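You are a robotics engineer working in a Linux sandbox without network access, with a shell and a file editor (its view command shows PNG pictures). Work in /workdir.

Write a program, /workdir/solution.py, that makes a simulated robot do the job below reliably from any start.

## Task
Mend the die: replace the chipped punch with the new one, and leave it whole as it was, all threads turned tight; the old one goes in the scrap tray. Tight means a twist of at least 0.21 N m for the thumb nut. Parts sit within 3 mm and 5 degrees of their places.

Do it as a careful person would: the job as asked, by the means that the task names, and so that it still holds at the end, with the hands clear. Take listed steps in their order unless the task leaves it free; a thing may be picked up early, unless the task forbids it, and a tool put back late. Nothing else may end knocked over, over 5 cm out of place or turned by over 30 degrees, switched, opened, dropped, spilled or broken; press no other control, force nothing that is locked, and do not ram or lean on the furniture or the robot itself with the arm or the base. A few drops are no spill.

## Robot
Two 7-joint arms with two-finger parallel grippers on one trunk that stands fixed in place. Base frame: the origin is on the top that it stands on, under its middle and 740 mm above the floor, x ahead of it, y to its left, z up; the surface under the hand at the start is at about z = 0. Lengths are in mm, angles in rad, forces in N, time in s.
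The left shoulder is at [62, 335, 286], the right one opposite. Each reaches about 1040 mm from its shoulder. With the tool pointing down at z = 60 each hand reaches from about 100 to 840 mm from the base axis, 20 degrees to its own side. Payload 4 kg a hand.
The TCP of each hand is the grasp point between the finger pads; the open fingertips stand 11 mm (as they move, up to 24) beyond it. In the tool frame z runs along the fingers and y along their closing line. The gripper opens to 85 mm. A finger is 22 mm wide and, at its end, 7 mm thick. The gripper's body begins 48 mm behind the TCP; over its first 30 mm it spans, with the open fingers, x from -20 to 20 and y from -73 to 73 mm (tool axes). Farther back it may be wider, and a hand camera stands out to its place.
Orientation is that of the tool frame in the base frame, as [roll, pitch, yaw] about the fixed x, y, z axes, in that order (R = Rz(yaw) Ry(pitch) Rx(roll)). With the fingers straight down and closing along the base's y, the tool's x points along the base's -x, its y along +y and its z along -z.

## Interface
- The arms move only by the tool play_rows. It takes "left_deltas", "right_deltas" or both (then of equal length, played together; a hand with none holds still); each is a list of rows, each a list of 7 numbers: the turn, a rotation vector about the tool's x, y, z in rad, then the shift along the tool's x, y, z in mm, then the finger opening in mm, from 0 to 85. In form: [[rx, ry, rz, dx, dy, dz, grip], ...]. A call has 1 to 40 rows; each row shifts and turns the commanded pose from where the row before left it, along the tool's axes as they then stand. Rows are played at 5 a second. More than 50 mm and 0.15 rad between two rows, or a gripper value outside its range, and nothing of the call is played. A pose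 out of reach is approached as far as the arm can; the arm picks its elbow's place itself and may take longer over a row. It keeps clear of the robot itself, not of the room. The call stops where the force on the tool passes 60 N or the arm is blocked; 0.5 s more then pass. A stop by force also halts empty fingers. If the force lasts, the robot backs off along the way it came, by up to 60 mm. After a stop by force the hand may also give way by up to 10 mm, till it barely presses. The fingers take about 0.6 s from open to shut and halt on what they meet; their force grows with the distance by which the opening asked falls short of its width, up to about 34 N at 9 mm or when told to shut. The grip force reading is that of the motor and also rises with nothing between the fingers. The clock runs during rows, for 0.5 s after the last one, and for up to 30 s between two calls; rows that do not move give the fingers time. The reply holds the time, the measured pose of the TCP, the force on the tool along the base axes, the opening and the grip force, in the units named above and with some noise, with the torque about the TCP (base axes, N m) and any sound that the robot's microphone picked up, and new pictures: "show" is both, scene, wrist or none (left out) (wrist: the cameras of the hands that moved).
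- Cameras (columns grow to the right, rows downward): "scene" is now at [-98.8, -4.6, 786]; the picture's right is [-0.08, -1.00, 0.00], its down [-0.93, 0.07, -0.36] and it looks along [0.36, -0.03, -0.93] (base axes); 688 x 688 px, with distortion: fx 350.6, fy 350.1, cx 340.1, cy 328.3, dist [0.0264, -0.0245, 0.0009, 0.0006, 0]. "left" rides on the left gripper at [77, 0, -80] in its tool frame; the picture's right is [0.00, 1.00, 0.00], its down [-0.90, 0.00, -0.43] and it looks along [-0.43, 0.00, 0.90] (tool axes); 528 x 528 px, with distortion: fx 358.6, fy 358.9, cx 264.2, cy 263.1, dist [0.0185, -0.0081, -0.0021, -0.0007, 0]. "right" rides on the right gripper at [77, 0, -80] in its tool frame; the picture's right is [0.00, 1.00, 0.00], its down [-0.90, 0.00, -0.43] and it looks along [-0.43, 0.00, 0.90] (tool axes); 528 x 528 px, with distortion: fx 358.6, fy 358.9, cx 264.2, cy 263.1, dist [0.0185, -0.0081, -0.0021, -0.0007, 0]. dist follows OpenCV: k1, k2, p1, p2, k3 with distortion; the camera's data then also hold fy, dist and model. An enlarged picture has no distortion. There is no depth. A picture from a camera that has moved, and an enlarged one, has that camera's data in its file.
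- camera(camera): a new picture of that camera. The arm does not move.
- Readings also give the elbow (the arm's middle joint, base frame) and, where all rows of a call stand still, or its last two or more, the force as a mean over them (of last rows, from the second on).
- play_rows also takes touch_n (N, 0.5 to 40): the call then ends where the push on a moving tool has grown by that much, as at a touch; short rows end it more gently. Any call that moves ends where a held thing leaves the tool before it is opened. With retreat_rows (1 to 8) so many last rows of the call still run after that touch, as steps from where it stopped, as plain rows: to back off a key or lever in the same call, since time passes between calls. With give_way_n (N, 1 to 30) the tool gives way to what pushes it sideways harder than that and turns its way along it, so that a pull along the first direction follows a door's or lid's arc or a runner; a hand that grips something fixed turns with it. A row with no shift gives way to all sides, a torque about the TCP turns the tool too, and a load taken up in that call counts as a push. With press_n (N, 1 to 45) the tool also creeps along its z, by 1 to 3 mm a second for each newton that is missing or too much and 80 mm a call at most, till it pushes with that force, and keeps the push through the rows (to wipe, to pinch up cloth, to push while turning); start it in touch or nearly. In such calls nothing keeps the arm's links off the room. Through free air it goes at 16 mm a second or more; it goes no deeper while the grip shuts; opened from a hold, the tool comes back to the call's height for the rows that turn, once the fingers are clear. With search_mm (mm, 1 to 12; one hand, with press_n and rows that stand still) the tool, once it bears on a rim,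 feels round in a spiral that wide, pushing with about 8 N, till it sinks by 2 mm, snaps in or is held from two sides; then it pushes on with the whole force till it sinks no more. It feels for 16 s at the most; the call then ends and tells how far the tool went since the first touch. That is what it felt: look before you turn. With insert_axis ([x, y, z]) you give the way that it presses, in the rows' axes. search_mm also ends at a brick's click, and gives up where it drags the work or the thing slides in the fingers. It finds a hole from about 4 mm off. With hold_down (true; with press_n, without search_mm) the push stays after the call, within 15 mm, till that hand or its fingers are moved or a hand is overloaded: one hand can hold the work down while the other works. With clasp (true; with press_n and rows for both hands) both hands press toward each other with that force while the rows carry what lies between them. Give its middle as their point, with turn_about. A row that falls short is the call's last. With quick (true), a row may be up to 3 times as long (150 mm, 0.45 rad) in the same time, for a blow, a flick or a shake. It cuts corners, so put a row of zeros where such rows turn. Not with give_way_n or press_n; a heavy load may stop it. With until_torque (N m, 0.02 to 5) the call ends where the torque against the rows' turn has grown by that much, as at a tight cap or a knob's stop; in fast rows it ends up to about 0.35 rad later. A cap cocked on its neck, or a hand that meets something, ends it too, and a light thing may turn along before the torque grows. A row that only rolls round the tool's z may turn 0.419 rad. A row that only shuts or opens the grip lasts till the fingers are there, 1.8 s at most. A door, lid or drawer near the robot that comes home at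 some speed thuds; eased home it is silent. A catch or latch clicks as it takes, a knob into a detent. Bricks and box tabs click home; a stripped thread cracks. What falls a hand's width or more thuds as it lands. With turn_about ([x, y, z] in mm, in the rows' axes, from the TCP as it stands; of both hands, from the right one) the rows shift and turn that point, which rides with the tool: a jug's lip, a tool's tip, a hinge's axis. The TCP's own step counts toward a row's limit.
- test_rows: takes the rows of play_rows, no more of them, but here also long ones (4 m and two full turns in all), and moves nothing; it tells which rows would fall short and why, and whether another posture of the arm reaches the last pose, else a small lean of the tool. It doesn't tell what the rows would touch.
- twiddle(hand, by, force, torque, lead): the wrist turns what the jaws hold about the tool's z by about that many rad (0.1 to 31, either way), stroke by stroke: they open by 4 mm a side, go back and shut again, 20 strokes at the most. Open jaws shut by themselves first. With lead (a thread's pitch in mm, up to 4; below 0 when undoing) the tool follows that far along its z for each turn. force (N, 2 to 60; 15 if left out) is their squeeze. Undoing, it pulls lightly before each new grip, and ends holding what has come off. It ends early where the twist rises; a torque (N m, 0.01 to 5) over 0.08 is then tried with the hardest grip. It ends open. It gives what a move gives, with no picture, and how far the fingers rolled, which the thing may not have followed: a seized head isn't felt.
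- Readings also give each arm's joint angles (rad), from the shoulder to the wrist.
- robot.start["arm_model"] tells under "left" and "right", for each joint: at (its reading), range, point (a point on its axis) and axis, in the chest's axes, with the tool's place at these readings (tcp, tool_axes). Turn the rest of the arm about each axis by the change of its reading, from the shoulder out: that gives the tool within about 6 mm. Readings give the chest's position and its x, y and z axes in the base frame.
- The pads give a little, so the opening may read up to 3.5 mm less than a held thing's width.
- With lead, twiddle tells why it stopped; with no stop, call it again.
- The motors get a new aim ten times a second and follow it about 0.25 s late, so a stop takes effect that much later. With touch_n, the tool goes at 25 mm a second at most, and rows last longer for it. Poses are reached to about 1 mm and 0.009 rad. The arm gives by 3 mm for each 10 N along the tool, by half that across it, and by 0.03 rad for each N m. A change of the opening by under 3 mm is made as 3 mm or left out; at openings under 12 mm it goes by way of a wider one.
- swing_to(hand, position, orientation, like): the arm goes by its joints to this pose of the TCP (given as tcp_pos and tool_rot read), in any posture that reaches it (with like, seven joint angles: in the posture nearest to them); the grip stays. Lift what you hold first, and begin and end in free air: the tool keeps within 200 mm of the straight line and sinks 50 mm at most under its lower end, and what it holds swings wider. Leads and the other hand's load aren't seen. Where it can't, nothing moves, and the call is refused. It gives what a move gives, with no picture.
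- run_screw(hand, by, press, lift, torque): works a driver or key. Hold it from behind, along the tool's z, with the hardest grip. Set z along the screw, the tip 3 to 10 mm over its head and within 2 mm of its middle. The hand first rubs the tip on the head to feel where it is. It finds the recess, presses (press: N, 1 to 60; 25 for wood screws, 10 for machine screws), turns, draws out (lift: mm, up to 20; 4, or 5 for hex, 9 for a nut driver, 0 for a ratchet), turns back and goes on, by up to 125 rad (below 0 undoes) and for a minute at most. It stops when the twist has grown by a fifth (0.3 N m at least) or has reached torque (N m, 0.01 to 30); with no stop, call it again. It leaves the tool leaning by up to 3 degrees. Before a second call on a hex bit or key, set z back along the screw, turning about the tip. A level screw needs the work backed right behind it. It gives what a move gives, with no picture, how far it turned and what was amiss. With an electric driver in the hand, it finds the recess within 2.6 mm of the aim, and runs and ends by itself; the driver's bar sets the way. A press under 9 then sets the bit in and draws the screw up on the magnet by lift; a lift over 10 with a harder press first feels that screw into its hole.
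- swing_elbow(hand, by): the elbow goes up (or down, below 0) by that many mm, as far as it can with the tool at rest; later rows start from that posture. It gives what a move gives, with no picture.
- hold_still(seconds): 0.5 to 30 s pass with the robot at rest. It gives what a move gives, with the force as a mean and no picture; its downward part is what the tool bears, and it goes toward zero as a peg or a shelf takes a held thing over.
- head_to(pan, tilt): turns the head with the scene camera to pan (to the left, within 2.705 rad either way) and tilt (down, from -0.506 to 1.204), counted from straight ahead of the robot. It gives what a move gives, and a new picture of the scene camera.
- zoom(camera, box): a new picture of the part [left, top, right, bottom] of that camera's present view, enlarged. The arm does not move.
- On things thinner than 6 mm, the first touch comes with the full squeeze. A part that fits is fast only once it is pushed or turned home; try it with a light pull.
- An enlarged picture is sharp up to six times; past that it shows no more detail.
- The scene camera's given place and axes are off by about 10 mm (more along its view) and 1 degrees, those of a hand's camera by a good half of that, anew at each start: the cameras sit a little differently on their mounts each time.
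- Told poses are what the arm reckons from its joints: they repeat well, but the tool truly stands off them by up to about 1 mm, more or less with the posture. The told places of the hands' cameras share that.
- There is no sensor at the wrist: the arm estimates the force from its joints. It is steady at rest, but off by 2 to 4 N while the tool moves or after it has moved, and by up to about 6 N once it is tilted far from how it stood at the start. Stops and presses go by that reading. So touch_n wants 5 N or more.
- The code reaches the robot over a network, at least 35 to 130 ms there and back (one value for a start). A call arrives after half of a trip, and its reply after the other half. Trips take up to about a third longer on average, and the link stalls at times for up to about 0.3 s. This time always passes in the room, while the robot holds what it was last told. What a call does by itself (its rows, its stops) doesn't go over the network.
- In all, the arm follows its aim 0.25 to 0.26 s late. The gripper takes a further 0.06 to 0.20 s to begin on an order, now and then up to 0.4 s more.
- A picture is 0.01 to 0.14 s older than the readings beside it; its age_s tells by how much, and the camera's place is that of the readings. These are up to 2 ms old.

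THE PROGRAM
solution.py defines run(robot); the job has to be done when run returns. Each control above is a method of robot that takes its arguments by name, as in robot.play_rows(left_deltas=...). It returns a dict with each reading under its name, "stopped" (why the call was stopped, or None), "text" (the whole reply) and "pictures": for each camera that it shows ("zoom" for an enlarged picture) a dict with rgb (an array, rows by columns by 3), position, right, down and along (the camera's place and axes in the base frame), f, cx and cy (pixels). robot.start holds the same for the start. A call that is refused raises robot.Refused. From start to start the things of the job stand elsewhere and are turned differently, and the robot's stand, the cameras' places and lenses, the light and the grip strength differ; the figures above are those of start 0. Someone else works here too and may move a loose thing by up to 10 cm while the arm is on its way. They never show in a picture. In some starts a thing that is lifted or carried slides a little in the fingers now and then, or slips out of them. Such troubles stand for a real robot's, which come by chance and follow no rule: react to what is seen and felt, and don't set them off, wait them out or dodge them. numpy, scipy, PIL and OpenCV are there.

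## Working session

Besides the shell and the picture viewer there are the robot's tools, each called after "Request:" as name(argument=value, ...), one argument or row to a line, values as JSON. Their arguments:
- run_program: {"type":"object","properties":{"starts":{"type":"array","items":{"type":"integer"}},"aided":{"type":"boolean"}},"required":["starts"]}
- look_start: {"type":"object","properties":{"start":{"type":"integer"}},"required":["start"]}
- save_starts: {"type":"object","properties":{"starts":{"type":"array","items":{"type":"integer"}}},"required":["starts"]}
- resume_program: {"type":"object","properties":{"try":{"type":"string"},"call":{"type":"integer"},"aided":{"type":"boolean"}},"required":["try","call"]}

Start 0 reads:
t: 0.0
left_tcp_pos: [453.2, 80.1, 297.5]
left_tool_rot: [-3.14, 0.0, -3.138]
left_contact_force: [-0.2, 0.1, 0.0]
left_ft_torque: [-0.01, -0.04, -0.01]
left_finger_gap: 85.1
left_grip_force: 0.1
left_joint angles: [0.33, 0.414, -0.356, 1.395, 0.143, 1.36, 2.449]
left_elbow: [220.1, 280.9, 672.1]
right_tcp_pos: [471.9, -269.4, 315.8]
right_tool_rot: [3.142, 0.0, 3.142]
right_contact_force: [0.0, 0.0, 0.0]
right_ft_torque: [0.01, 0.0, 0.0]
right_finger_gap: 85.1
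right_grip_force: 0.0
right_joint angles: [-0.572, 0.461, -1.103, 1.497, 0.412, 1.435, 2.597]
right_elbow: [208.0, -436.0, 665.0]
chest position: [-0.1, 0.0, 285.9]
chest axes: [[1.0, 0.0, 0.0], [0.0, 1.0, 0.0], [0.0, 0.0, 1.0]]
head pan, tilt: [-0.075, 1.201]
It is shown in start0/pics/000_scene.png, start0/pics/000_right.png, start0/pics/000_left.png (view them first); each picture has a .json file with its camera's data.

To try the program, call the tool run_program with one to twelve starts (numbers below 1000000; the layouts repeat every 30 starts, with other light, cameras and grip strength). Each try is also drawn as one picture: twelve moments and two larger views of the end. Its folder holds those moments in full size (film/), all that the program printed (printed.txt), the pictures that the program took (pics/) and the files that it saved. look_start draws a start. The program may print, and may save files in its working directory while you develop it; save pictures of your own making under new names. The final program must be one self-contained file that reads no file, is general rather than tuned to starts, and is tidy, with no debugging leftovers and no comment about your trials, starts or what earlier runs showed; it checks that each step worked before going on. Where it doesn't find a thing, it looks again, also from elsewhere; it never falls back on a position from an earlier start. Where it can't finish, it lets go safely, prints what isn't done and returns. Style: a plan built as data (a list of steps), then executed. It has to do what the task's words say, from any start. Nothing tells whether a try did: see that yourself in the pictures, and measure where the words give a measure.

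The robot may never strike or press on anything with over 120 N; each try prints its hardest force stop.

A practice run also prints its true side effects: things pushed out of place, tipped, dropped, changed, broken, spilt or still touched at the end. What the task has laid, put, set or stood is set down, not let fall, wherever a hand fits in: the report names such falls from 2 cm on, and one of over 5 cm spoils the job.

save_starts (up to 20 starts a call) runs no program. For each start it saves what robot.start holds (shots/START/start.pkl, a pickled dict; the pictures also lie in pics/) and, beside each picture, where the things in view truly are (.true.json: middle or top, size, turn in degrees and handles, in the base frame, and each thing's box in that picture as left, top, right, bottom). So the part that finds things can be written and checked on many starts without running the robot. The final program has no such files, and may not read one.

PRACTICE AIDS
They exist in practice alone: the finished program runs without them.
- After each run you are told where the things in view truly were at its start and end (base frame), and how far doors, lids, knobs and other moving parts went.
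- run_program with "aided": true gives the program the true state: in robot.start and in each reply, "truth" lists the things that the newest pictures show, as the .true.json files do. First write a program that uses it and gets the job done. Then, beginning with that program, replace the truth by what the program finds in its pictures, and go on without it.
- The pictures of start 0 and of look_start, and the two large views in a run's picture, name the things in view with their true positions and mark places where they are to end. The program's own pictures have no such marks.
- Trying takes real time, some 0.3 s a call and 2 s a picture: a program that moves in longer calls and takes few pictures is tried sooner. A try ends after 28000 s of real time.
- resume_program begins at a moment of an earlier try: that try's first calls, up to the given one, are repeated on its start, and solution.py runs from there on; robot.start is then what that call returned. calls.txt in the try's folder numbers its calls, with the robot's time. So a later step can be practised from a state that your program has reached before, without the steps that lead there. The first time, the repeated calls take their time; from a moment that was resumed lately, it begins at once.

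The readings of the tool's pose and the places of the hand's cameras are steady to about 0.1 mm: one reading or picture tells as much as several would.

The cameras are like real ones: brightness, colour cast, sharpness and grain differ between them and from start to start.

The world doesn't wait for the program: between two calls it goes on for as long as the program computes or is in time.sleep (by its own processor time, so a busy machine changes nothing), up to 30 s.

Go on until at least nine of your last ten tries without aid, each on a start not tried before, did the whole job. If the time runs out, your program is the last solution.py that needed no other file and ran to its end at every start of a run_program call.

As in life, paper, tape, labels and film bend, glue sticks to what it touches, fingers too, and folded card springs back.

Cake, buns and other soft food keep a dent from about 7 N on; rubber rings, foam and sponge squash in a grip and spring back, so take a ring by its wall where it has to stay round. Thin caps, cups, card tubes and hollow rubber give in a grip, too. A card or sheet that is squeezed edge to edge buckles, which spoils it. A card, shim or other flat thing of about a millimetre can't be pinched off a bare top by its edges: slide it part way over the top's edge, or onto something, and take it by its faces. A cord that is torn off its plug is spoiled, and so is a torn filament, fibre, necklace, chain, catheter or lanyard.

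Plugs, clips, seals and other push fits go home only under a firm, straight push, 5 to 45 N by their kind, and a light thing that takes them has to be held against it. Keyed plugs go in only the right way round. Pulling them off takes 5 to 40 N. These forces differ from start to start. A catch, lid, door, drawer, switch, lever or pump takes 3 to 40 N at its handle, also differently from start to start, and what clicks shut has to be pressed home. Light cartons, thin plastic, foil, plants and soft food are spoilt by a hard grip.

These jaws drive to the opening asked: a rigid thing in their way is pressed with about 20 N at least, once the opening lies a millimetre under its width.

```bash
cd /workdir; ls -laR . | head -50; cat start0/pics/*.json; nproc; free -g; python3 -V
```

```text
.:
total 16
drwxr-xr-x  4 agent agent 4096 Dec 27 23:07 .
drwxr-xr-x 22 root  root  4096 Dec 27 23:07 ..
drwxr-xr-x  2 agent agent 4096 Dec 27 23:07 pics
drwxr-xr-x  3 agent agent 4096 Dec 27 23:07 start0

./pics:
total 8
drwxr-xr-x 2 agent agent 4096 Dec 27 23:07 .
drwxr-xr-x 4 agent agent 4096 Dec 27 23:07 ..

./start0:
total 12
drwxr-xr-x 3 agent agent 4096 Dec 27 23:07 .
drwxr-xr-x 4 agent agent 4096 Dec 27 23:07 ..
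drwxr-xr-x 2 agent agent 4096 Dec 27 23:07 pics

./start0/pics:
total 1236
drwxr-xr-x 2 agent agent   4096 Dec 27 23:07 .
drwxr-xr-x 3 agent agent   4096 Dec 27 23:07 ..
-rw-r--r-- 1 agent agent    271 Jan  1  1970 000_left.json
-rw-r--r-- 1 agent agent 341632 Jan  1  1970 000_left.png
-rw-r--r-- 1 agent agent    270 Jan  1  1970 000_right.json
-rw-r--r-- 1 agent agent 355740 Jan  1  1970 000_right.png
-rw-r--r-- 1 agent agent    272 Jan  1  1970 000_scene.json
-rw-r--r-- 1 agent agent 542292 Jan  1  1970 000_scene.png
{"position": [375.3, 79.4, 376.6], "right": [-0.004, 1.0, -0.0019], "down": [0.9027, 0.0045, 0.4303], "along": [0.4303, 0.0001, -0.9027], "f": 358.6, "cx": 264.2, "cy": 263.1, "fy": 358.9, "dist": [0.0185, -0.0081, -0.0021, -0.0007, 0], "model": "radial", "age_s": 0.021}{"position": [394.6, -269.7, 396.0], "right": [-0.0, 1.0, 0.0002], "down": [0.9025, -0.0001, 0.4307], "along": [0.4307, 0.0001, -0.9025], "f": 358.6, "cx": 264.2, "cy": 263.1, "fy": 358.9, "dist": [0.0185, -0.0081, -0.0021, -0.0007, 0], "model": "radial", "age_s": 0.04}{"position": [-98.8, -4.6, 786.0], "right": [-0.0758, -0.9971, 0.0], "down": [-0.9294, 0.0706, -0.3624], "along": [0.3613, -0.0275, -0.932], "f": 350.6, "cx": 340.1, "cy": 328.3, "fy": 350.1, "dist": [0.0264, -0.0245, 0.0009, 0.0006, 0], "model": "radial", "age_s": 0.044}2
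               total        used        free      shared  buff/cache   available
Mem:               3           0           3           0           0           3
Swap:              0           0           0
Python 3.13.15
```

View /workdir/start0/pics/000_scene.png

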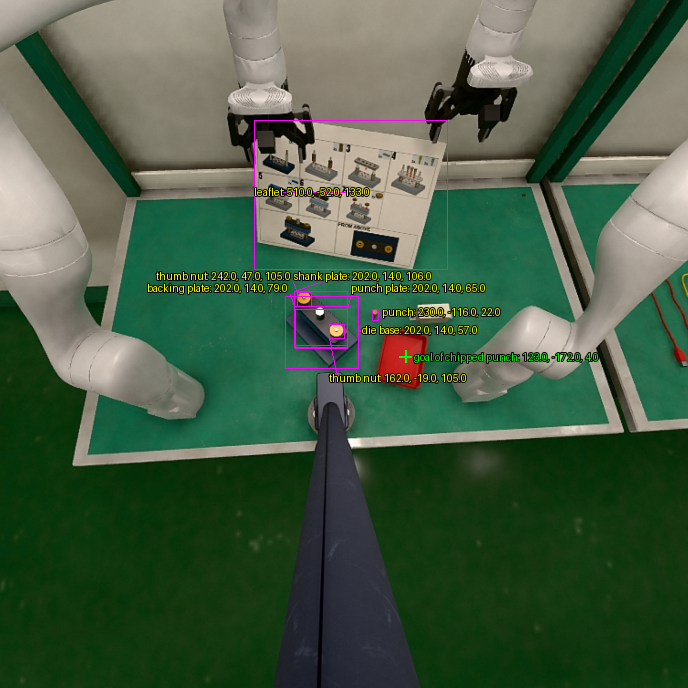

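View /workdir/start0/pics/000_right.png

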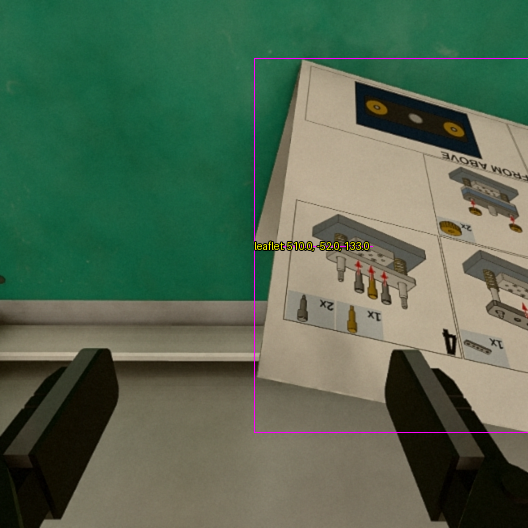

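View /workdir/start0/pics/000_left.png

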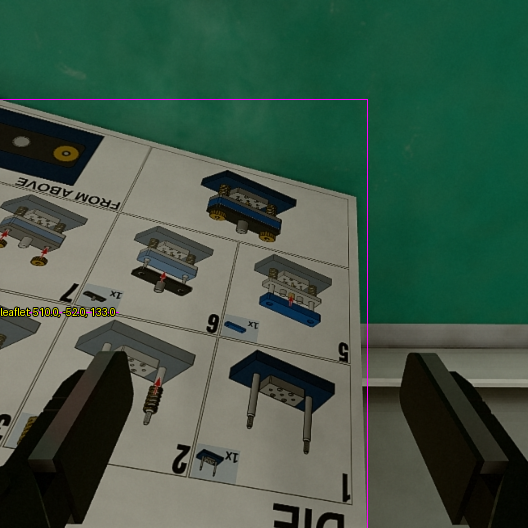

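Request:
save_starts(
  starts=[0,1,2,3,4,5,6,7,8,9,10,11,12,13,14,15,16,17,18,19],
)

```text
shots/0: start.pkl, pics/000_scene.true.json, pics/000_right.true.json, pics/000_left.true.json
shots/1: start.pkl, pics/000_scene.true.json, pics/000_right.true.json, pics/000_left.true.json
shots/2: start.pkl, pics/000_scene.true.json, pics/000_right.true.json, pics/000_left.true.json
shots/3: start.pkl, pics/000_scene.true.json, pics/000_right.true.json, pics/000_left.true.json
shots/4: start.pkl, pics/000_scene.true.json, pics/000_right.true.json, pics/000_left.true.json
shots/5: start.pkl, pics/000_scene.true.json, pics/000_right.true.json, pics/000_left.true.json
shots/6: start.pkl, pics/000_scene.true.json, pics/000_right.true.json, pics/000_left.true.json
shots/7: start.pkl, pics/000_scene.true.json, pics/000_right.true.json, pics/000_left.true.json
shots/8: start.pkl, pics/000_scene.true.json, pics/000_right.true.json, pics/000_left.true.json
shots/9: start.pkl, pics/000_scene.true.json, pics/000_right.true.json, pics/000_left.true.json
shots/10: start.pkl, pics/000_scene.true.json, pics/000_right.true.json, pics/000_left.true.json
shots/11: start.pkl, pics/000_scene.true.json, pics/000_right.true.json, pics/000_left.true.json
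shots/12: start.pkl, pics/000_scene.true.json, pics/000_right.true.json, pics/000_left.true.json
shots/13: start.pkl, pics/000_scene.true.json, pics/000_right.true.json, pics/000_left.true.json
shots/14: start.pkl, pics/000_scene.true.json, pics/000_right.true.json, pics/000_left.true.json
shots/15: start.pkl, pics/000_scene.true.json, pics/000_right.true.json, pics/000_left.true.json
shots/16: start.pkl, pics/000_scene.true.json, pics/000_right.true.json, pics/000_left.true.json
shots/17: start.pkl, pics/000_scene.true.json, pics/000_right.true.json, pics/000_left.true.json
shots/18: start.pkl, pics/000_scene.true.json, pics/000_right.true.json, pics/000_left.true.json
shots/19: start.pkl, pics/000_scene.true.json, pics/000_right.true.json, pics/000_left.true.json
```

Request:
look_start(
  start=1,
)

```text
t: 0.0
left_tcp_pos: [454.4, -71.0, 405.1]
left_tool_rot: [3.141, 0.002, -3.142]
left_contact_force: [-0.1, -0.1, 0.1]
left_ft_torque: [0.02, 0.03, 0.03]
left_finger_gap: 85.1
left_grip_force: 0.0
left_joint angles: [0.782, 0.681, -0.03, 0.562, 0.021, 1.899, 2.342]
left_elbow: [252.0, 146.9, 612.9]
right_tcp_pos: [404.7, -478.3, 300.2]
right_tool_rot: [3.14, 0.002, 3.142]
right_contact_force: [0.0, 0.0, 0.0]
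right_ft_torque: [0.02, -0.02, -0.03]
right_finger_gap: 85.1
right_grip_force: 0.1
right_joint angles: [0.243, 0.208, 0.803, 1.705, -0.157, 1.293, -2.548]
right_elbow: [149.9, -314.8, 697.1]
chest position: [-0.1, -0.1, 285.9]
chest axes: [[1.0, -0.0002, 0.0], [0.0002, 1.0, 0.0], [0.0, 0.0, 1.0]]
head pan, tilt: [-0.66, 1.035]
pictures: runs/002_start1/pics/000_scene.png, runs/002_start1/pics/000_right.png, runs/002_start1/pics/000_left.png
```

Request:
save_starts(
  starts=[20,21,22,23,24,25,26,27,28,29],
)

```text
shots/20: start.pkl, pics/000_scene.true.json, pics/000_right.true.json, pics/000_left.true.json
shots/21: start.pkl, pics/000_scene.true.json, pics/000_right.true.json, pics/000_left.true.json
shots/22: start.pkl, pics/000_scene.true.json, pics/000_right.true.json, pics/000_left.true.json
shots/23: start.pkl, pics/000_scene.true.json, pics/000_right.true.json, pics/000_left.true.json
shots/24: start.pkl, pics/000_scene.true.json, pics/000_right.true.json, pics/000_left.true.json
shots/25: start.pkl, pics/000_scene.true.json, pics/000_right.true.json, pics/000_left.true.json
shots/26: start.pkl, pics/000_scene.true.json, pics/000_right.true.json, pics/000_left.true.json
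shots/27: start.pkl, pics/000_scene.true.json, pics/000_right.true.json, pics/000_left.true.json
shots/28: start.pkl, pics/000_scene.true.json, pics/000_right.true.json, pics/000_left.true.json
shots/29: start.pkl, pics/000_scene.true.json, pics/000_right.true.json, pics/000_left.true.json
```

```bash
cd /workdir; cat shots/0/pics/000_scene.true.json; echo; python3 -c "
import pickle
s=pickle.load(open('shots/0/start.pkl','rb'))
for k,v in s.items():
    if k=='pictures':
        for c,p in v.items(): print(c,{a:(b if a!='rgb' else b.shape) for a,b in p.items()})
    else: print(k,repr(v))
"
```

```text
{"time_s": 0.0, "things": [{"name": "die base", "centre": [202.0, 14.0, 57.0], "size": [160.0, 96.0, 114.0], "yaw": -140.0, "tilt": 0, "foot_top_z": [0.0, 115.0], "box": [285, 296, 358, 368]}, {"name": "punch plate", "centre": [202.0, 14.0, 65.0], "size": [136.0, 44.0, 10.0], "yaw": -140.0, "tilt": 0, "foot_top_z": [60.0, 70.0], "box": [295, 309, 347, 348]}, {"name": "punch", "centre": [230.0, -116.0, 22.0], "size": [14.0, 14.0, 44.0], "yaw": 126.0, "tilt": 0, "foot_top_z": [0.0, 44.0], "box": [372, 309, 378, 320]}, {"name": "backing plate", "centre": [202.0, 14.0, 79.0], "size": [136.0, 44.0, 18.0], "yaw": -140.0, "tilt": 0, "foot_top_z": [70.0, 88.0], "box": [294, 306, 347, 347]}, {"name": "shank plate", "centre": [202.0, 14.0, 106.0], "size": [136.0, 44.0, 36.0], "yaw": -140.0, "tilt": 0, "foot_top_z": [88.0, 124.0], "box": [294, 291, 347, 345]}, {"name": "thumb nut", "centre": [242.0, 47.0, 105.0], "size": [30.0, 30.0, 15.0], "yaw": -140.0, "tilt": 0, "foot_top_z": [98.0, 113.0], "box": [297, 292, 311, 306]}, {"name": "thumb nut", "centre": [162.0, -19.0, 105.0], "size": [30.0, 30.0, 15.0], "yaw": -140.0, "tilt": 0, "foot_top_z": [98.0, 113.0], "box": [329, 324, 344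, 338]}, {"name": "scrap tray", "top": [123.0, -172.0, 4.0], "size": [120.0, 90.0], "yaw": -17.0}, {"name": "leaflet", "centre": [510.0, -52.0, 133.0], "size": [420.0, 193.0, 265.0], "yaw": -104.0, "tilt": 0, "foot_top_z": [0.0, 265.0], "box": [254, 120, 447, 269]}]}
stopped None
text 't: 0.0\nleft_tcp_pos: [453.2, 80.1, 297.5]\nleft_tool_rot: [-3.14, 0.0, -3.138]\nleft_contact_force: [-0.2, 0.1, 0.0]\nleft_ft_torque: [-0.01, -0.04, -0.01]\nleft_finger_gap: 85.1\nleft_grip_force: 0.1\nleft_joint angles: [0.33, 0.414, -0.356, 1.395, 0.143, 1.36, 2.449]\nleft_elbow: [220.1, 280.9, 672.1]\nright_tcp_pos: [471.9, -269.4, 315.8]\nright_tool_rot: [3.142, 0.0, 3.142]\nright_contact_force: [0.0, 0.0, 0.0]\nright_ft_torque: [0.01, 0.0, 0.0]\nright_finger_gap: 85.1\nright_grip_force: 0.0\nright_joint angles: [-0.572, 0.461, -1.103, 1.497, 0.412, 1.435, 2.597]\nright_elbow: [208.0, -436.0, 665.0]\nchest position: [-0.1, 0.0, 285.9]\nchest axes: [[1.0, 0.0, 0.0], [0.0, 1.0, 0.0], [0.0, 0.0, 1.0]]\nhead pan, tilt: [-0.075, 1.201]'
t 0.0
left_tcp_pos [453.2, 80.1, 297.5]
left_tool_rot [-3.14, 0.0, -3.138]
left_contact_force [-0.2, 0.1, 0.0]
left_ft_torque [-0.01, -0.04, -0.01]
left_finger_gap 85.1
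left_grip_force 0.1
left_joint angles [0.33, 0.414, -0.356, 1.395, 0.143, 1.36, 2.449]
left_elbow [220.1, 280.9, 672.1]
right_tcp_pos [471.9, -269.4, 315.8]
right_tool_rot [3.142, 0.0, 3.142]
right_contact_force [0.0, 0.0, 0.0]
right_ft_torque [0.01, 0.0, 0.0]
right_finger_gap 85.1
right_grip_force 0.0
right_joint angles [-0.572, 0.461, -1.103, 1.497, 0.412, 1.435, 2.597]
right_elbow [208.0, -436.0, 665.0]
chest position [-0.1, 0.0, 285.9]
chest axes [[1.0, 0.0, 0.0], [0.0, 1.0, 0.0], [0.0, 0.0, 1.0]]
head pan, tilt [-0.075, 1.201]
scene {'position': array([-98.8,  -4.6, 786. ]), 'right': array([-0.0758, -0.9971,  0.    ]), 'down': array([-0.9294,  0.0706, -0.3624]), 'along': array([ 0.3613, -0.0275, -0.932 ]), 'f': 350.6, 'cx': 340.1, 'cy': 328.3, 'fy': 350.1, 'dist': array([ 0.0264, -0.0245,  0.0009,  0.0006,  0.    ]), 'model': 'radial', 'age_s': 0.044, 'rgb': (688, 688, 3)}
right {'position': array([ 394.6, -269.7,  396. ]), 'right': array([-0.e+00,  1.e+00,  2.e-04]), 'down': array([ 9.025e-01, -1.000e-04,  4.307e-01]), 'along': array([ 4.307e-01,  1.000e-04, -9.025e-01]), 'f': 358.6, 'cx': 264.2, 'cy': 263.1, 'fy': 358.9, 'dist': array([ 0.0185, -0.0081, -0.0021, -0.0007,  0.    ]), 'model': 'radial', 'age_s': 0.04, 'rgb': (528, 528, 3)}
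left {'position': array([375.3,  79.4, 376.6]), 'right': array([-0.004 ,  1.    , -0.0019]), 'down': array([0.9027, 0.0045, 0.4303]), 'along': array([ 4.303e-01,  1.000e-04, -9.027e-01]), 'f': 358.6, 'cx': 264.2, 'cy': 263.1, 'fy': 358.9, 'dist': array([ 0.0185, -0.0081, -0.0021, -0.0007,  0.    ]), 'model': 'radial', 'age_s': 0.021, 'rgb': (528, 528, 3)}
arm_model {'left': {'at': [0.32987, 0.41347, -0.35675, 1.39365, 0.14329, 1.35909, 2.44905], 'range': [[-3.05433, 3.05433], [-2.19911, 2.19911], [-3.05433, 3.05433], [0.03491, 2.53073], [-3.05433, 3.05433], [-2.04204, 2.04204], [-3.05433, 3.05433]], 'point': [[60.0, 330.0, -128.3], [61.7, 335.1, 0.0], [143.8, 313.7, 192.7], [219.9, 281.4, 386.2], [373.3, 146.8, 343.5], [453.2, 80.8, 321.4], [453.1, 80.5, 153.9]], 'axis': [[0.0, 0.0, -1.0], [0.324, 0.9461, 0.0], [0.3801, -0.1302, 0.9157], [0.6061, 0.7829, -0.1403], [0.7547, -0.6218, -0.2092], [0.6358, 0.7719, -0.0006], [0.0003, -0.001, -1.0]], 'slides': [False, False, False, False, False, False, False], 'tcp': [453.1, 80.3, 11.9], 'tool_axes': [[-1.0, -0.0035, -0.0003], [-0.0035, 1.0, -0.001], [0.0003, -0.001, -1.0]]}, 'right': {'at': [-0.57282, 0.46112, -1.10375, 1.49784, 0.41207, 1.43518, 2.59705], 'range': [[-3.05433, 3.05433], [-2.19911, 2.19911], [-3.05433, 3.05433], [0.03491, 2.53073], [-3.05433, 3.05433], [-2.04204, 2.04204], [-3.05433, 3.05433]], 'point': [[60.0, -330.0, -128.3], [57.1, -334.5, 0.0], [132.3, -390.6, 188.4], [208.2, -436.2, 379.4], [382.2, -324.1, 353.9], [471.9, -269.6, 339.6], [471.9, -269.4, 172.2]], 'axis': [[0.0, 0.0, 1.0], [0.542, 0.8404, 0.0], [-0.3739, 0.2412, -0.8956], [-0.428, 0.8118, 0.3973], [-0.8479, -0.5129, 0.1345], [-0.5175, 0.8557, 0.0004], [-0.0003, -0.0007, 1.0]], 'slides': [False, False, False, False, False, False, False], 'tcp':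 [472.0, -269.3, 30.1], 'tool_axes': [[-1.0, 0.0006, -0.0003], [0.0006, 1.0, 0.0007], [0.0003, 0.0007, -1.0]]}}
```

View /workdir/runs/002_start1/pics/000_scene.png

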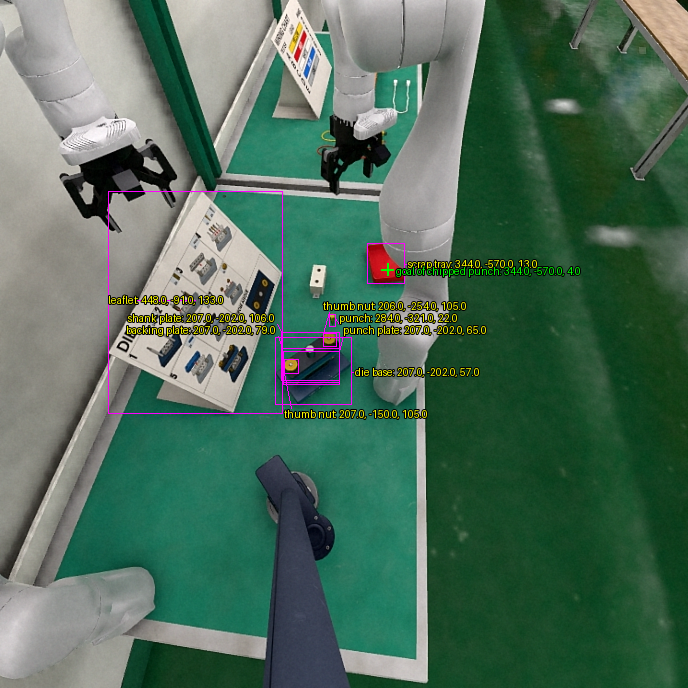

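```bash
cd /workdir; cat > ov.py <<'E'
import pickle, json, numpy as np
from PIL import Image
for s in range(30):
    st=pickle.load(open(f'shots/{s}/start.pkl','rb'))
    T={}
    for c in ('scene','left','right'):
        for t in json.load(open(f'shots/{s}/pics/000_{c}.true.json'))['things']:
            p=t.get('centre',t.get('top'))
            T[(t['name'],tuple(p))]=t
    print(s, 'L',st['left_tcp_pos'],'R',st['right_tcp_pos'],'head',st['head pan, tilt'], st['pictures']['scene']['position'])
    print('    ', '; '.join(f"{k[0]} {[int(x) for x in k[1]]} {t['yaw']:.0f}" for k,t in T.items() if k[0] not in ('backing plate','shank plate','punch plate')))
for j in range(0,30,6):
    ims=[Image.fromarray(pickle.load(open(f'shots/{s}/start.pkl','rb'))['pictures']['scene']['rgb']) for s in range(j,j+6)]
    W=Image.new('RGB',(688*3,688*2))
    for i,im in enumerate(ims): W.paste(im,(688*(i%3),688*(i//3)))
    W.save(f'ov{j}.png')
E
python3 ov.py
```

```text
0 L [453.2, 80.1, 297.5] R [471.9, -269.4, 315.8] head [-0.075, 1.201] [-98.8  -4.6 786. ]
     die base [202, 14, 57] -140; punch [230, -116, 22] 126; thumb nut [242, 47, 105] -140; thumb nut [162, -19, 105] -140; scrap tray [123, -172, 4] -17; leaflet [510, -52, 133] -104
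1 L [454.4, -71.0, 405.1] R [404.7, -478.3, 300.2] head [-0.66, 1.035] [-100.6  -46.   797.3]
     die base [207, -202, 57] -90; punch [284, -321, 22] -177; thumb nut [207, -150, 105] -90; thumb nut [206, -254, 105] -90; scrap tray [344, -570, 4] -32; scrap tray [344, -570, 13] -32; leaflet [448, -91, 133] -49
2 L [369.6, -71.3, 364.1] R [417.0, -519.3, 360.2] head [-0.178, 1.168] [-96.8 -11.3 787.9]
     die base [62, -154, 57] 67; punch [238, -82, 22] -140; thumb nut [42, -202, 105] 67; thumb nut [82, -106, 105] 67; scrap tray [127, 150, 4] 100
3 L [454.2, -73.7, 361.0] R [403.6, -479.5, 298.1] head [-0.52, 1.091] [-98.7 -35.1 793.2]
     die base [179, -96, 57] -38; punch [201, -396, 22] -140; thumb nut [138, -64, 105] -38; thumb nut [220, -128, 105] -38; scrap tray [407, -435, 4] -78; scrap tray [407, -435, 13] -78; leaflet [373, 45, 133] -57
4 L [430.0, 456.8, 398.2] R [375.5, -21.3, 316.3] head [-0.012, 1.201] [-9.86e+01 -7.00e-01  7.86e+02]
     die base [250, 141, 57] -141; die spring [290, 174, 40] -141; die spring [209, 109, 40] -141; punch [152, -29, 22] -41; thumb nut [290, 174, 105] -141; thumb nut [209, 109, 105] -141; scrap tray [50, -175, 4] -113; leaflet [503, 275, 133] -78
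5 L [434.6, 460.3, 335.9] R [373.7, 48.3, 274.7] head [0.112, 1.25] [-103.5    6.3  783. ]
     die base [190, 197, 57] -65; punch [149, -24, 22] 157; thumb nut [168, 245, 105] -65; thumb nut [212, 150, 105] -65; scrap tray [35, -167, 4] -100; leaflet [463, 223, 133] -77
6 L [539.9, 60.2, 320.6] R [473.3, -500.5, 308.1] head [-0.283, 1.201] [-101.1  -17.2  786. ]
     die base [153, 3, 57] -131; punch [163, -212, 22] 81; thumb nut [187, 42, 105] -131; thumb nut [119, -36, 105] -131; scrap tray [278, -211, 4] -96; leaflet [482, -206, 133] -89
7 L [459.4, -32.9, 366.7] R [385.6, -547.1, 379.9] head [-0.787, 1.107] [-111.   -49.2  792.1]
     die base [219, -276, 57] -4; die spring [271, -280, 40] -4; thumb nut [168, -272, 105] -4; thumb nut [271, -280, 105] -4; scrap tray [341, -588, 4] -43; leaflet [508, -89, 133] -62; scrap tray [341, -588, 13] -43
8 L [541.8, 42.5, 303.4] R [463.4, -284.5, 316.3] head [-0.178, 1.152] [-95.4 -11.6 789. ]
     die base [212, 5, 57] -108; punch [230, -176, 22] 70; thumb nut [229, 54, 105] -108; thumb nut [196, -45, 105] -108; scrap tray [63, -135, 4] 103; leaflet [493, -80, 133] -104
9 L [458.2, -41.5, 405.2] R [404.7, -518.4, 371.0] head [-0.752, 0.977] [-102.   -54.3  801.7]
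     die base [224, -207, 57] -27; die spring [178, -183, 40] -27; punch [145, -333, 22] 30; thumb nut [178, -183, 105] -27; thumb nut [271, -231, 105] -27; scrap tray [509, -480, 4] -27; leaflet [329, -11, 133] -37; scrap tray [509, -480, 13] -27
10 L [454.8, -69.0, 405.1] R [410.2, -539.5, 378.9] head [-0.965, 0.888] [-111.2  -70.5  809.1]
     die base [231, -240, 57] -49; die spring [265, -279, 40] -49; punch [483, -276, 22] 105; thumb nut [197, -201, 105] -49; thumb nut [265, -279, 105] -49; scrap tray [259, -501, 4] -11; leaflet [396, 46, 133] -53; scrap tray [259, -501, 13] -11
11 L [363.6, 98.3, 361.8] R [462.0, -286.4, 332.4] head [0.229, 1.185] [-98.9  14.3 786.9]
     die base [124, -71, 57] 96; punch [62, 50, 22] -178; thumb nut [129, -122, 105] 96; thumb nut [119, -19, 105] 96; scrap tray [188, 144, 4] 159; scrap tray [188, 144, 13] 159
12 L [540.5, -52.4, 306.0] R [358.4, -505.3, 340.2] head [-0.452, 0.932] [-85.6 -36.1 805.3]
     die base [326, -227, 57] -67; die spring [347, -275, 40] -67; punch [171, -267, 22] -69; thumb nut [305, -179, 105] -67; thumb nut [347, -275, 105] -67; scrap tray [390, -541, 4] -31; leaflet [367, 23, 133] -46; scrap tray [390, -541, 13] -31
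13 L [353.6, 128.3, 398.1] R [474.9, -264.3, 322.0] head [-0.145, 1.201] [-99.3  -8.8 785.9]
     die base [231, -60, 57] 98; die spring [224, -9, 40] 98; punch [66, -126, 22] -57; thumb nut [238, -112, 105] 98; thumb nut [224, -9, 105] 98; scrap tray [129, 176, 4] 79
14 L [459.5, -3.5, 403.8] R [409.3, -475.4, 387.6] head [0.173, 1.201] [-99.5  10.6 785.9]
     die base [21, -149, 57] 98; punch [-14, 156, 6] -55; thumb nut [29, -200, 105] 98; thumb nut [14, -97, 105] 98; scrap tray [185, -70, 4] -96
15 L [455.8, -60.4, 365.6] R [396.2, -461.2, 395.6] head [-0.681, 1.009] [-100.1  -48.6  799.2]
     die base [258, -113, 57] -45; punch [142, -237, 22] -178; thumb nut [222, -76, 105] -45; thumb nut [295, -150, 105] -45; scrap tray [317, -496, 4] -12; leaflet [491, -110, 133] -47; scrap tray [317, -496, 13] -12
16 L [452.7, -82.2, 329.9] R [374.4, -545.7, 322.6] head [-0.497, 1.037] [-94.1 -35.8 797.1]
     die base [174, -187, 57] -8; punch [312, -421, 22] 166; thumb nut [122, -179, 105] -8; thumb nut [225, -194, 105] -8; scrap tray [434, -520, 4] -44; leaflet [478, -94, 133] -36; scrap tray [434, -520, 13] -44
17 L [457.2, -53.1, 372.9] R [419.5, -466.3, 370.1] head [-0.689, 0.988] [-99.2 -50.1 800.9]
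     die base [136, -165, 57] -56; punch [511, -358, 22] -105; thumb nut [107, -122, 105] -56; thumb nut [165, -208, 105] -56; scrap tray [327, -562, 4] -84; leaflet [380, -3, 133] -25; scrap tray [327, -562, 13] -84
18 L [452.7, 78.7, 369.5] R [375.6, -266.0, 366.1] head [-0.073, 1.161] [-95.3  -4.7 788.4]
     die base [151, -51, 57] 124; punch [49, -206, 22] 138; thumb nut [180, -94, 105] 124; thumb nut [122, -8, 105] 124; scrap tray [203, 188, 4] 66
19 L [543.1, -26.7, 338.4] R [461.6, -501.2, 346.6] head [-0.389, 1.168] [-100.7  -24.4  787.9]
     die base [149, -222, 57] -46; punch [397, -436, 22] 76; thumb nut [113, -184, 105] -46; thumb nut [185, -259, 105] -46; scrap tray [252, -383, 4] 31; leaflet [302, -18, 133] -40; scrap tray [252, -383, 13] 31
20 L [542.8, -28.5, 340.7] R [366.8, -501.6, 338.8] head [-0.867, 1.035] [-111.4  -57.3  797.3]
     die base [135, -138, 57] 25; punch [62, -250, 22] 21; thumb nut [88, -160, 105] 25; thumb nut [182, -116, 105] 25; scrap tray [330, -515, 4] -59; scrap tray [330, -515, 13] -59; leaflet [322, 19, 133] -52
21 L [424.9, 176.5, 304.4] R [393.1, -239.5, 367.2] head [0.068, 1.129] [-92.6   4.6 790.5]
     die base [150, -70, 57] 84; punch [112, 49, 22] -27; thumb nut [145, -121, 105] 84; thumb nut [155, -18, 105] 84; scrap tray [192, 198, 4] 87; scrap tray [192, 198, 13] 87
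22 L [375.8, -7.6, 319.7] R [389.6, -546.0, 399.1] head [-0.586, 1.105] [-102.   -38.5  792.2]
     die base [166, -193, 57] 27; punch [270, -366, 22] 37; thumb nut [120, -217, 105] 27; thumb nut [212, -170, 105] 27; scrap tray [346, -547, 4] -75; leaflet [428, -129, 133] -39; scrap tray [346, -547, 13] -75
23 L [457.9, -41.2, 404.6] R [403.3, -506.7, 390.3] head [-0.038, 1.1] [-90.1  -2.7 792.4]
     die base [107, -149, 57] 80; punch [39, 192, 22] -33; thumb nut [97, -200, 105] 80; thumb nut [116, -98, 105] 80; scrap tray [211, 98, 4] 127
24 L [542.7, -20.1, 330.9] R [439.0, -484.9, 334.2] head [-0.84, 0.955] [-105.8  -60.4  803.6]
     die base [175, -128, 57] -103; punch [253, -259, 22] 50; thumb nut [187, -77, 105] -103; thumb nut [164, -179, 105] -103; scrap tray [341, -549, 4] -51; leaflet [518, -79, 133] -58; scrap tray [341, -549, 13] -51
25 L [458.4, -35.2, 398.1] R [391.1, -585.5, 368.6] head [-0.105, 1.208] [-99.7  -6.4 785.4]
     die base [181, -169, 57] 69; punch [109, -26, 22] -57; thumb nut [163, -218, 105] 69; thumb nut [200, -120, 105] 69; scrap tray [145, 96, 4] 111
26 L [459.9, -10.9, 366.0] R [379.2, -442.8, 327.6] head [-0.49, 1.161] [-102.8  -30.5  788.4]
     die base [163, -246, 57] -44; punch [350, -353, 22] 49; thumb nut [126, -210, 105] -44; thumb nut [200, -282, 105] -44; scrap tray [277, -462, 4] -39; leaflet [334, -14, 133] -62; scrap tray [277, -462, 13] -39
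27 L [540.3, -60.8, 328.7] R [420.1, -495.3, 330.1] head [-0.791, 0.998] [-105.1  -55.3  800.1]
     die base [184, -208, 57] 6; punch [501, -328, 22] 127; thumb nut [132, -213, 105] 6; thumb nut [235, -202, 105] 6; scrap tray [356, -568, 4] -49; leaflet [396, 32, 133] -39; scrap tray [356, -568, 13] -49
28 L [459.7, -5.6, 387.9] R [418.7, -464.7, 346.0] head [-0.819, 1.14] [-114.6  -48.6  789.8]
     die base [193, -224, 57] -92; punch [252, -331, 22] -17; thumb nut [195, -172, 105] -92; thumb nut [191, -276, 105] -92; scrap tray [388, -518, 4] -40; leaflet [359, -11, 133] -61; scrap tray [388, -518, 13] -40
29 L [542.2, -32.6, 300.9] R [426.1, -453.4, 399.7] head [-0.559, 1.005] [-93.7 -41.5 798.4]
     die base [155, -193, 57] -18; punch [419, -470, 22] 114; thumb nut [106, -178, 105] -18; thumb nut [205, -209, 105] -18; scrap tray [238, -357, 4] 52; leaflet [452, -41, 133] -34; scrap tray [238, -357, 13] 52
```

View /workdir/ov0.png

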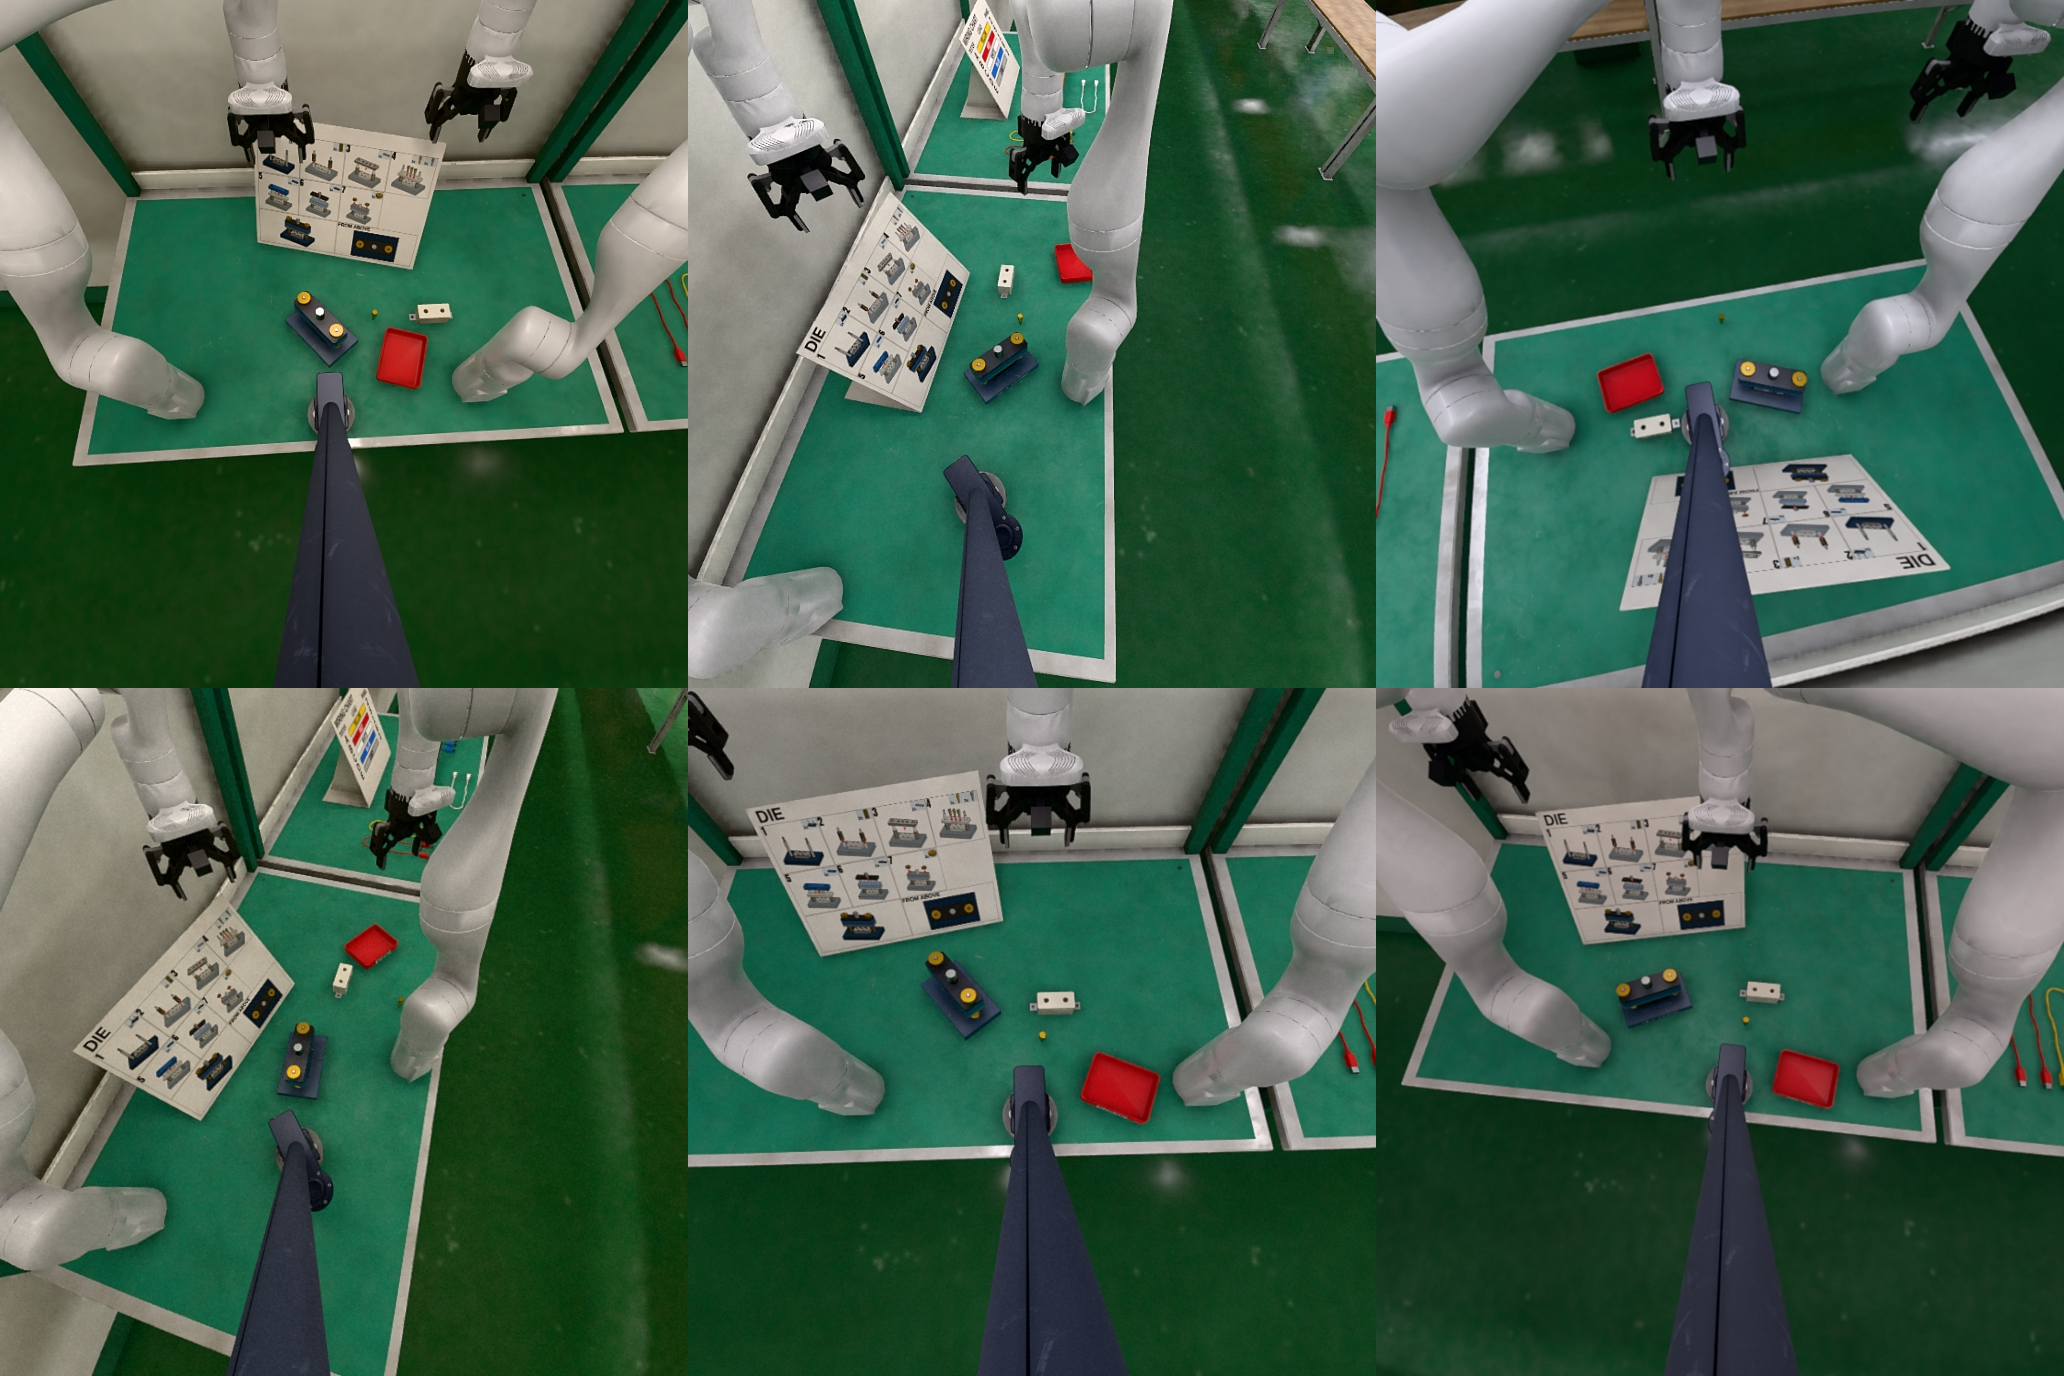

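```bash
mkdir -p /workdir/dev; cd /workdir; cat > dev/xlib.py <<'E'
import numpy as np, cv2, pickle
from scipy.spatial.transform import Rotation as Rot
from PIL import Image

def down(yaw, lean=0.0):
    """tool down; camera side (tool x) toward heading yaw; lean>0 tips the fingers away from camera side"""
    c,s=np.cos(yaw),np.sin(yaw)
    R=np.array([[c,s,0],[s,-c,0],[0,0,-1.]])
    return R@Rot.from_rotvec([0,-lean,0]).as_matrix()
class X:
    def __init__(s,robot):
        s.r=robot; s.last=robot.start; s.n=0
        s.grip={h:min(85,s.last[h+'_finger_gap']) for h in('left','right')}
    def pose(s,h):
        return np.array(s.last[h+'_tcp_pos'],float),Rot.from_euler('xyz',s.last[h+'_tool_rot']).as_matrix()
    def rows(s,h,p,R=None,grip=None,step=40,n=None):
        p0,R0=s.pose(h)
        if R is None:R=R0
        if grip is not None:s.grip[h]=grip
        rv=Rot.from_matrix(R0.T@R).as_rotvec(); d=np.array(p)-p0
        if n is None:n=int(max(1,np.ceil(np.linalg.norm(d)/step),np.ceil(np.linalg.norm(rv)/0.14)))
        out=[];Rc=R0
        for i in range(n):
            out.append([*map(float,rv/n),*map(float,Rc.T@d/n),float(s.grip[h])])
            Rc=Rc@Rot.from_rotvec(rv/n).as_matrix()
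        return out
    def play(s,h,rows,**k):
        s.last=s.r.play_rows(**{h+'_deltas':rows},**k)
        return s.last
    def go(s,h,p,R=None,grip=None,step=40,n=None,**k):
        r=s.play(h,s.rows(h,p,R,grip,step,n),**k)
        s.say(h,'go %s'%np.round(p,1))
        return r
    def say(s,h,tag=''):
        r=s.last
        print(tag,'|t',r['t'],r[h+'_tcp_pos'],r[h+'_tool_rot'],'F',r[h+'_contact_force'],'T',r[h+'_ft_torque'],'gap',r[h+'_finger_gap'],r[h+'_grip_force'],'q',r[h+'_joint angles'],r['stopped'])
    def save(s,pic,name):
        Image.fromarray(pic['rgb']).save(name+'.png'); pickle.dump((pic,{k:v for k,v in s.last.items() if k!='pictures'}),open(name+'.pkl','wb'))
    def shot(s,cam,name):
        r=s.r.camera(camera=cam); s.save(r['pictures'][cam],name); return r['pictures'][cam]
    def zoom(s,cam,box,name):
        r=s.r.zoom(camera=cam,box=[int(b) for b in box]); s.save(r['pictures']['zoom'],name); return r['pictures']['zoom']
def proj(pic,P):
    d=np.array(P,float)-pic['position']; z=d@pic['along']
    return np.array([pic['cx']+pic['f']*(d@pic['right'])/z,pic['cy']+pic.get('fy',pic['f'])*(d@pic['down'])/z]).T
E
cat > dev/e1.py <<'E'
def run(robot):
    x=X(robot)
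    x.zoom('scene',[250,100,450,300],'leaf')
    x.zoom('scene',[270,270,390,390],'die')
    x.zoom('scene',[350,270,470,390],'blk')
    x.zoom('scene',[270,340,390,460],'pole')
    h='right'
    def view(P,yaw,lean,dist,name,z=None):
        R=down(yaw,lean); al=R@np.array([-0.43,0,0.9]); cam=np.array(P)-al*dist
        p=cam-R@np.array([77,0,-80])
        x.go(h,p,R); pic=x.shot(h,name)
        if z: x.zoom(h,[264-z,264-z,264+z,264+z],name+'z')
    view([510,-52,133],np.pi-0.24,0.5,330,'leaf1')
    x.zoom(h,[264,100,528,364],'leaf1r');x.zoom(h,[0,100,264,364],'leaf1l')
    x.go(h,[300,-150,300],down(np.pi))
    view([202,14,100],-np.pi/2-0.87+0,0,230,'top',130)
    view([202,14,60],-0.87,0.7,260,'side',120)
    x.go(h,[230,-150,260],down(-0.87))
    view([230,-116,22],-0.87,0.5,200,'punch',50)
    view([230,-240,22],-1.57,0,230,'block',100)
    print(x.last['text'])
E
cat dev/xlib.py dev/e1.py > solution.py
```

```text
(no output)
```

Request:
run_program(
  starts=[0],
  aided=true,
)

```text
start 0: the program ran to its end; ended at 21 s after 22 calls; force stops 0; side effects: none; picture: runs/004_start0/film.png
truly, at the start (base frame, mm): die base middle [202.0, 14.0, 57.0], turned -140.0 degrees; punch plate middle [202.0, 14.0, 65.0], turned -140.0 degrees; punch middle [230.0, -116.0, 22.0], turned 126.0 degrees; backing plate middle [202.0, 14.0, 79.0], turned -140.0 degrees; shank plate middle [202.0, 14.0, 106.0], turned -140.0 degrees; thumb nut middle [242.0, 47.0, 105.0], turned -140.0 degrees; thumb nut middle [162.0, -19.0, 105.0], turned -140.0 degrees; scrap tray top [123.0, -172.0, 4.0], turned -17.0 degrees; leaflet middle [510.0, -52.0, 133.0], turned -104.0 degrees
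truly, at the end (base frame, mm): die base middle [202.0, 14.0, 57.0], turned -140.0 degrees; die spring middle [162.0, -19.0, 40.0], turned -140.0 degrees; punch plate middle [202.0, 14.0, 65.0], turned -140.0 degrees; punch middle [230.0, -116.0, 22.0], turned 126.0 degrees; backing plate middle [202.0, 14.0, 79.0], turned -140.0 degrees; shank plate middle [202.0, 14.0, 106.0], turned -140.0 degrees; thumb nut middle [242.0, 47.0, 105.0], turned -140.0 degrees; thumb nut middle [162.0, -19.0, 105.0], turned -140.0 degrees; scrap tray top [123.0, -172.0, 4.0], turned -17.0 degrees; scrap tray middle [123.0, -172.0, 13.0], turned -17.0 degrees; leaflet middle [510.0, -52.0, 133.0], turned -104.0 degrees
go [353.6 -13.7 292.3] |t 4.1 [354.3, -13.1, 292.6] [3.142, 0.505, 2.899] F [1.5, -1.6, -0.3] T [0.66, 0.06, 0.12] gap 85.1 0.1 q [0.593, 0.321, -0.754, 1.749, 0.768, 1.26, 1.292] None
go [ 300 -150  300] |t 6.9 [300.3, -149.8, 300.3] [3.136, -0.005, -3.138] F [1.7, 1.6, -0.3] T [0.01, 0.19, -0.01] gap 85.1 0.1 q [-0.637, 0.138, -1.386, 1.854, 0.134, 1.265, 2.358] None
go [ 1.853e+02 -1.000e-01  2.270e+02] |t 9.4 [186.6, -0.6, 226.0] [3.14, -0.002, -2.444] F [1.5, 0.5, -0.8] T [0.17, 0.01, 0.05] gap 85.1 0.1 q [0.312, 0.463, -1.23, 1.887, 0.48, 1.136, 2.119] None
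go [283.1 -82.2 155.4] |t 14.6 [270.2, -73.9, 164.7] [3.075, 0.63, -1.077] F [2.5, 0.7, -1.8] T [0.0, 0.25, 0.52] gap 85.1 0.1 q [0.031, 1.957, -2.669, 2.161, 1.229, 2.046, 3.06] None
go [ 230 -150  260] |t 17.1 [229.6, -149.6, 260.5] [-3.14, -0.007, -0.874] F [1.0, 1.4, 0.2] T [0.0, 0.11, -0.03] gap 85.1 0.1 q [0.045, 1.203, -2.349, 2.082, 0.808, 1.983, 2.964] None
go [ 266.  -158.7  105.4] |t 18.4 [252.2, -154.5, 157.6] [3.138, 0.337, -0.873] F [0.7, 0.5, -0.7] T [-0.1, 0.04, 0.27] gap 85.1 0.0 q [-0.075, 1.744, -2.527, 2.267, 1.009, 2.051, 3.065] None
go [ 230.  -261.9  149. ] |t 20.9 [230.0, -262.0, 148.6] [-3.138, -0.002, -1.573] F [1.6, 2.6, 0.0] T [-0.25, 0.19, 0.08] gap 85.1 0.1 q [-0.367, 1.325, -2.285, 2.487, 0.846, 1.768, 2.424] None
t: 20.9
left_tcp_pos: [453.2, 80.1, 297.4]
left_tool_rot: [-3.14, 0.0, -3.138]
left_contact_force: [-0.3, -0.1, 0.1]
left_ft_torque: [0.04, -0.04, 0.02]
left_finger_gap: 85.1
left_grip_force: 0.0
left_joint angles: [0.33, 0.414, -0.358, 1.393, 0.143, 1.36, 2.449]
left_elbow: [220.1, 280.9, 672.1]
right_tcp_pos: [230.0, -262.0, 148.6]
right_tool_rot: [-3.138, -0.002, -1.573]
right_contact_force: [1.6, 2.6, 0.0]
right_ft_torque: [-0.25, 0.19, 0.08]
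right_finger_gap: 85.1
right_grip_force: 0.1
right_joint angles: [-0.367, 1.325, -2.285, 2.487, 0.846, 1.768, 2.424]
right_elbow: [434.1, -490.9, 393.1]
right joints allow a turn about the tool's z of: [6.283, -0.349]
chest position: [-0.1, 0.0, 285.9]
chest axes: [[1.0, 0.0, 0.0], [0.0, 1.0, 0.0], [0.0, 0.0, 1.0]]
head pan, tilt: [-0.075, 1.201]
```

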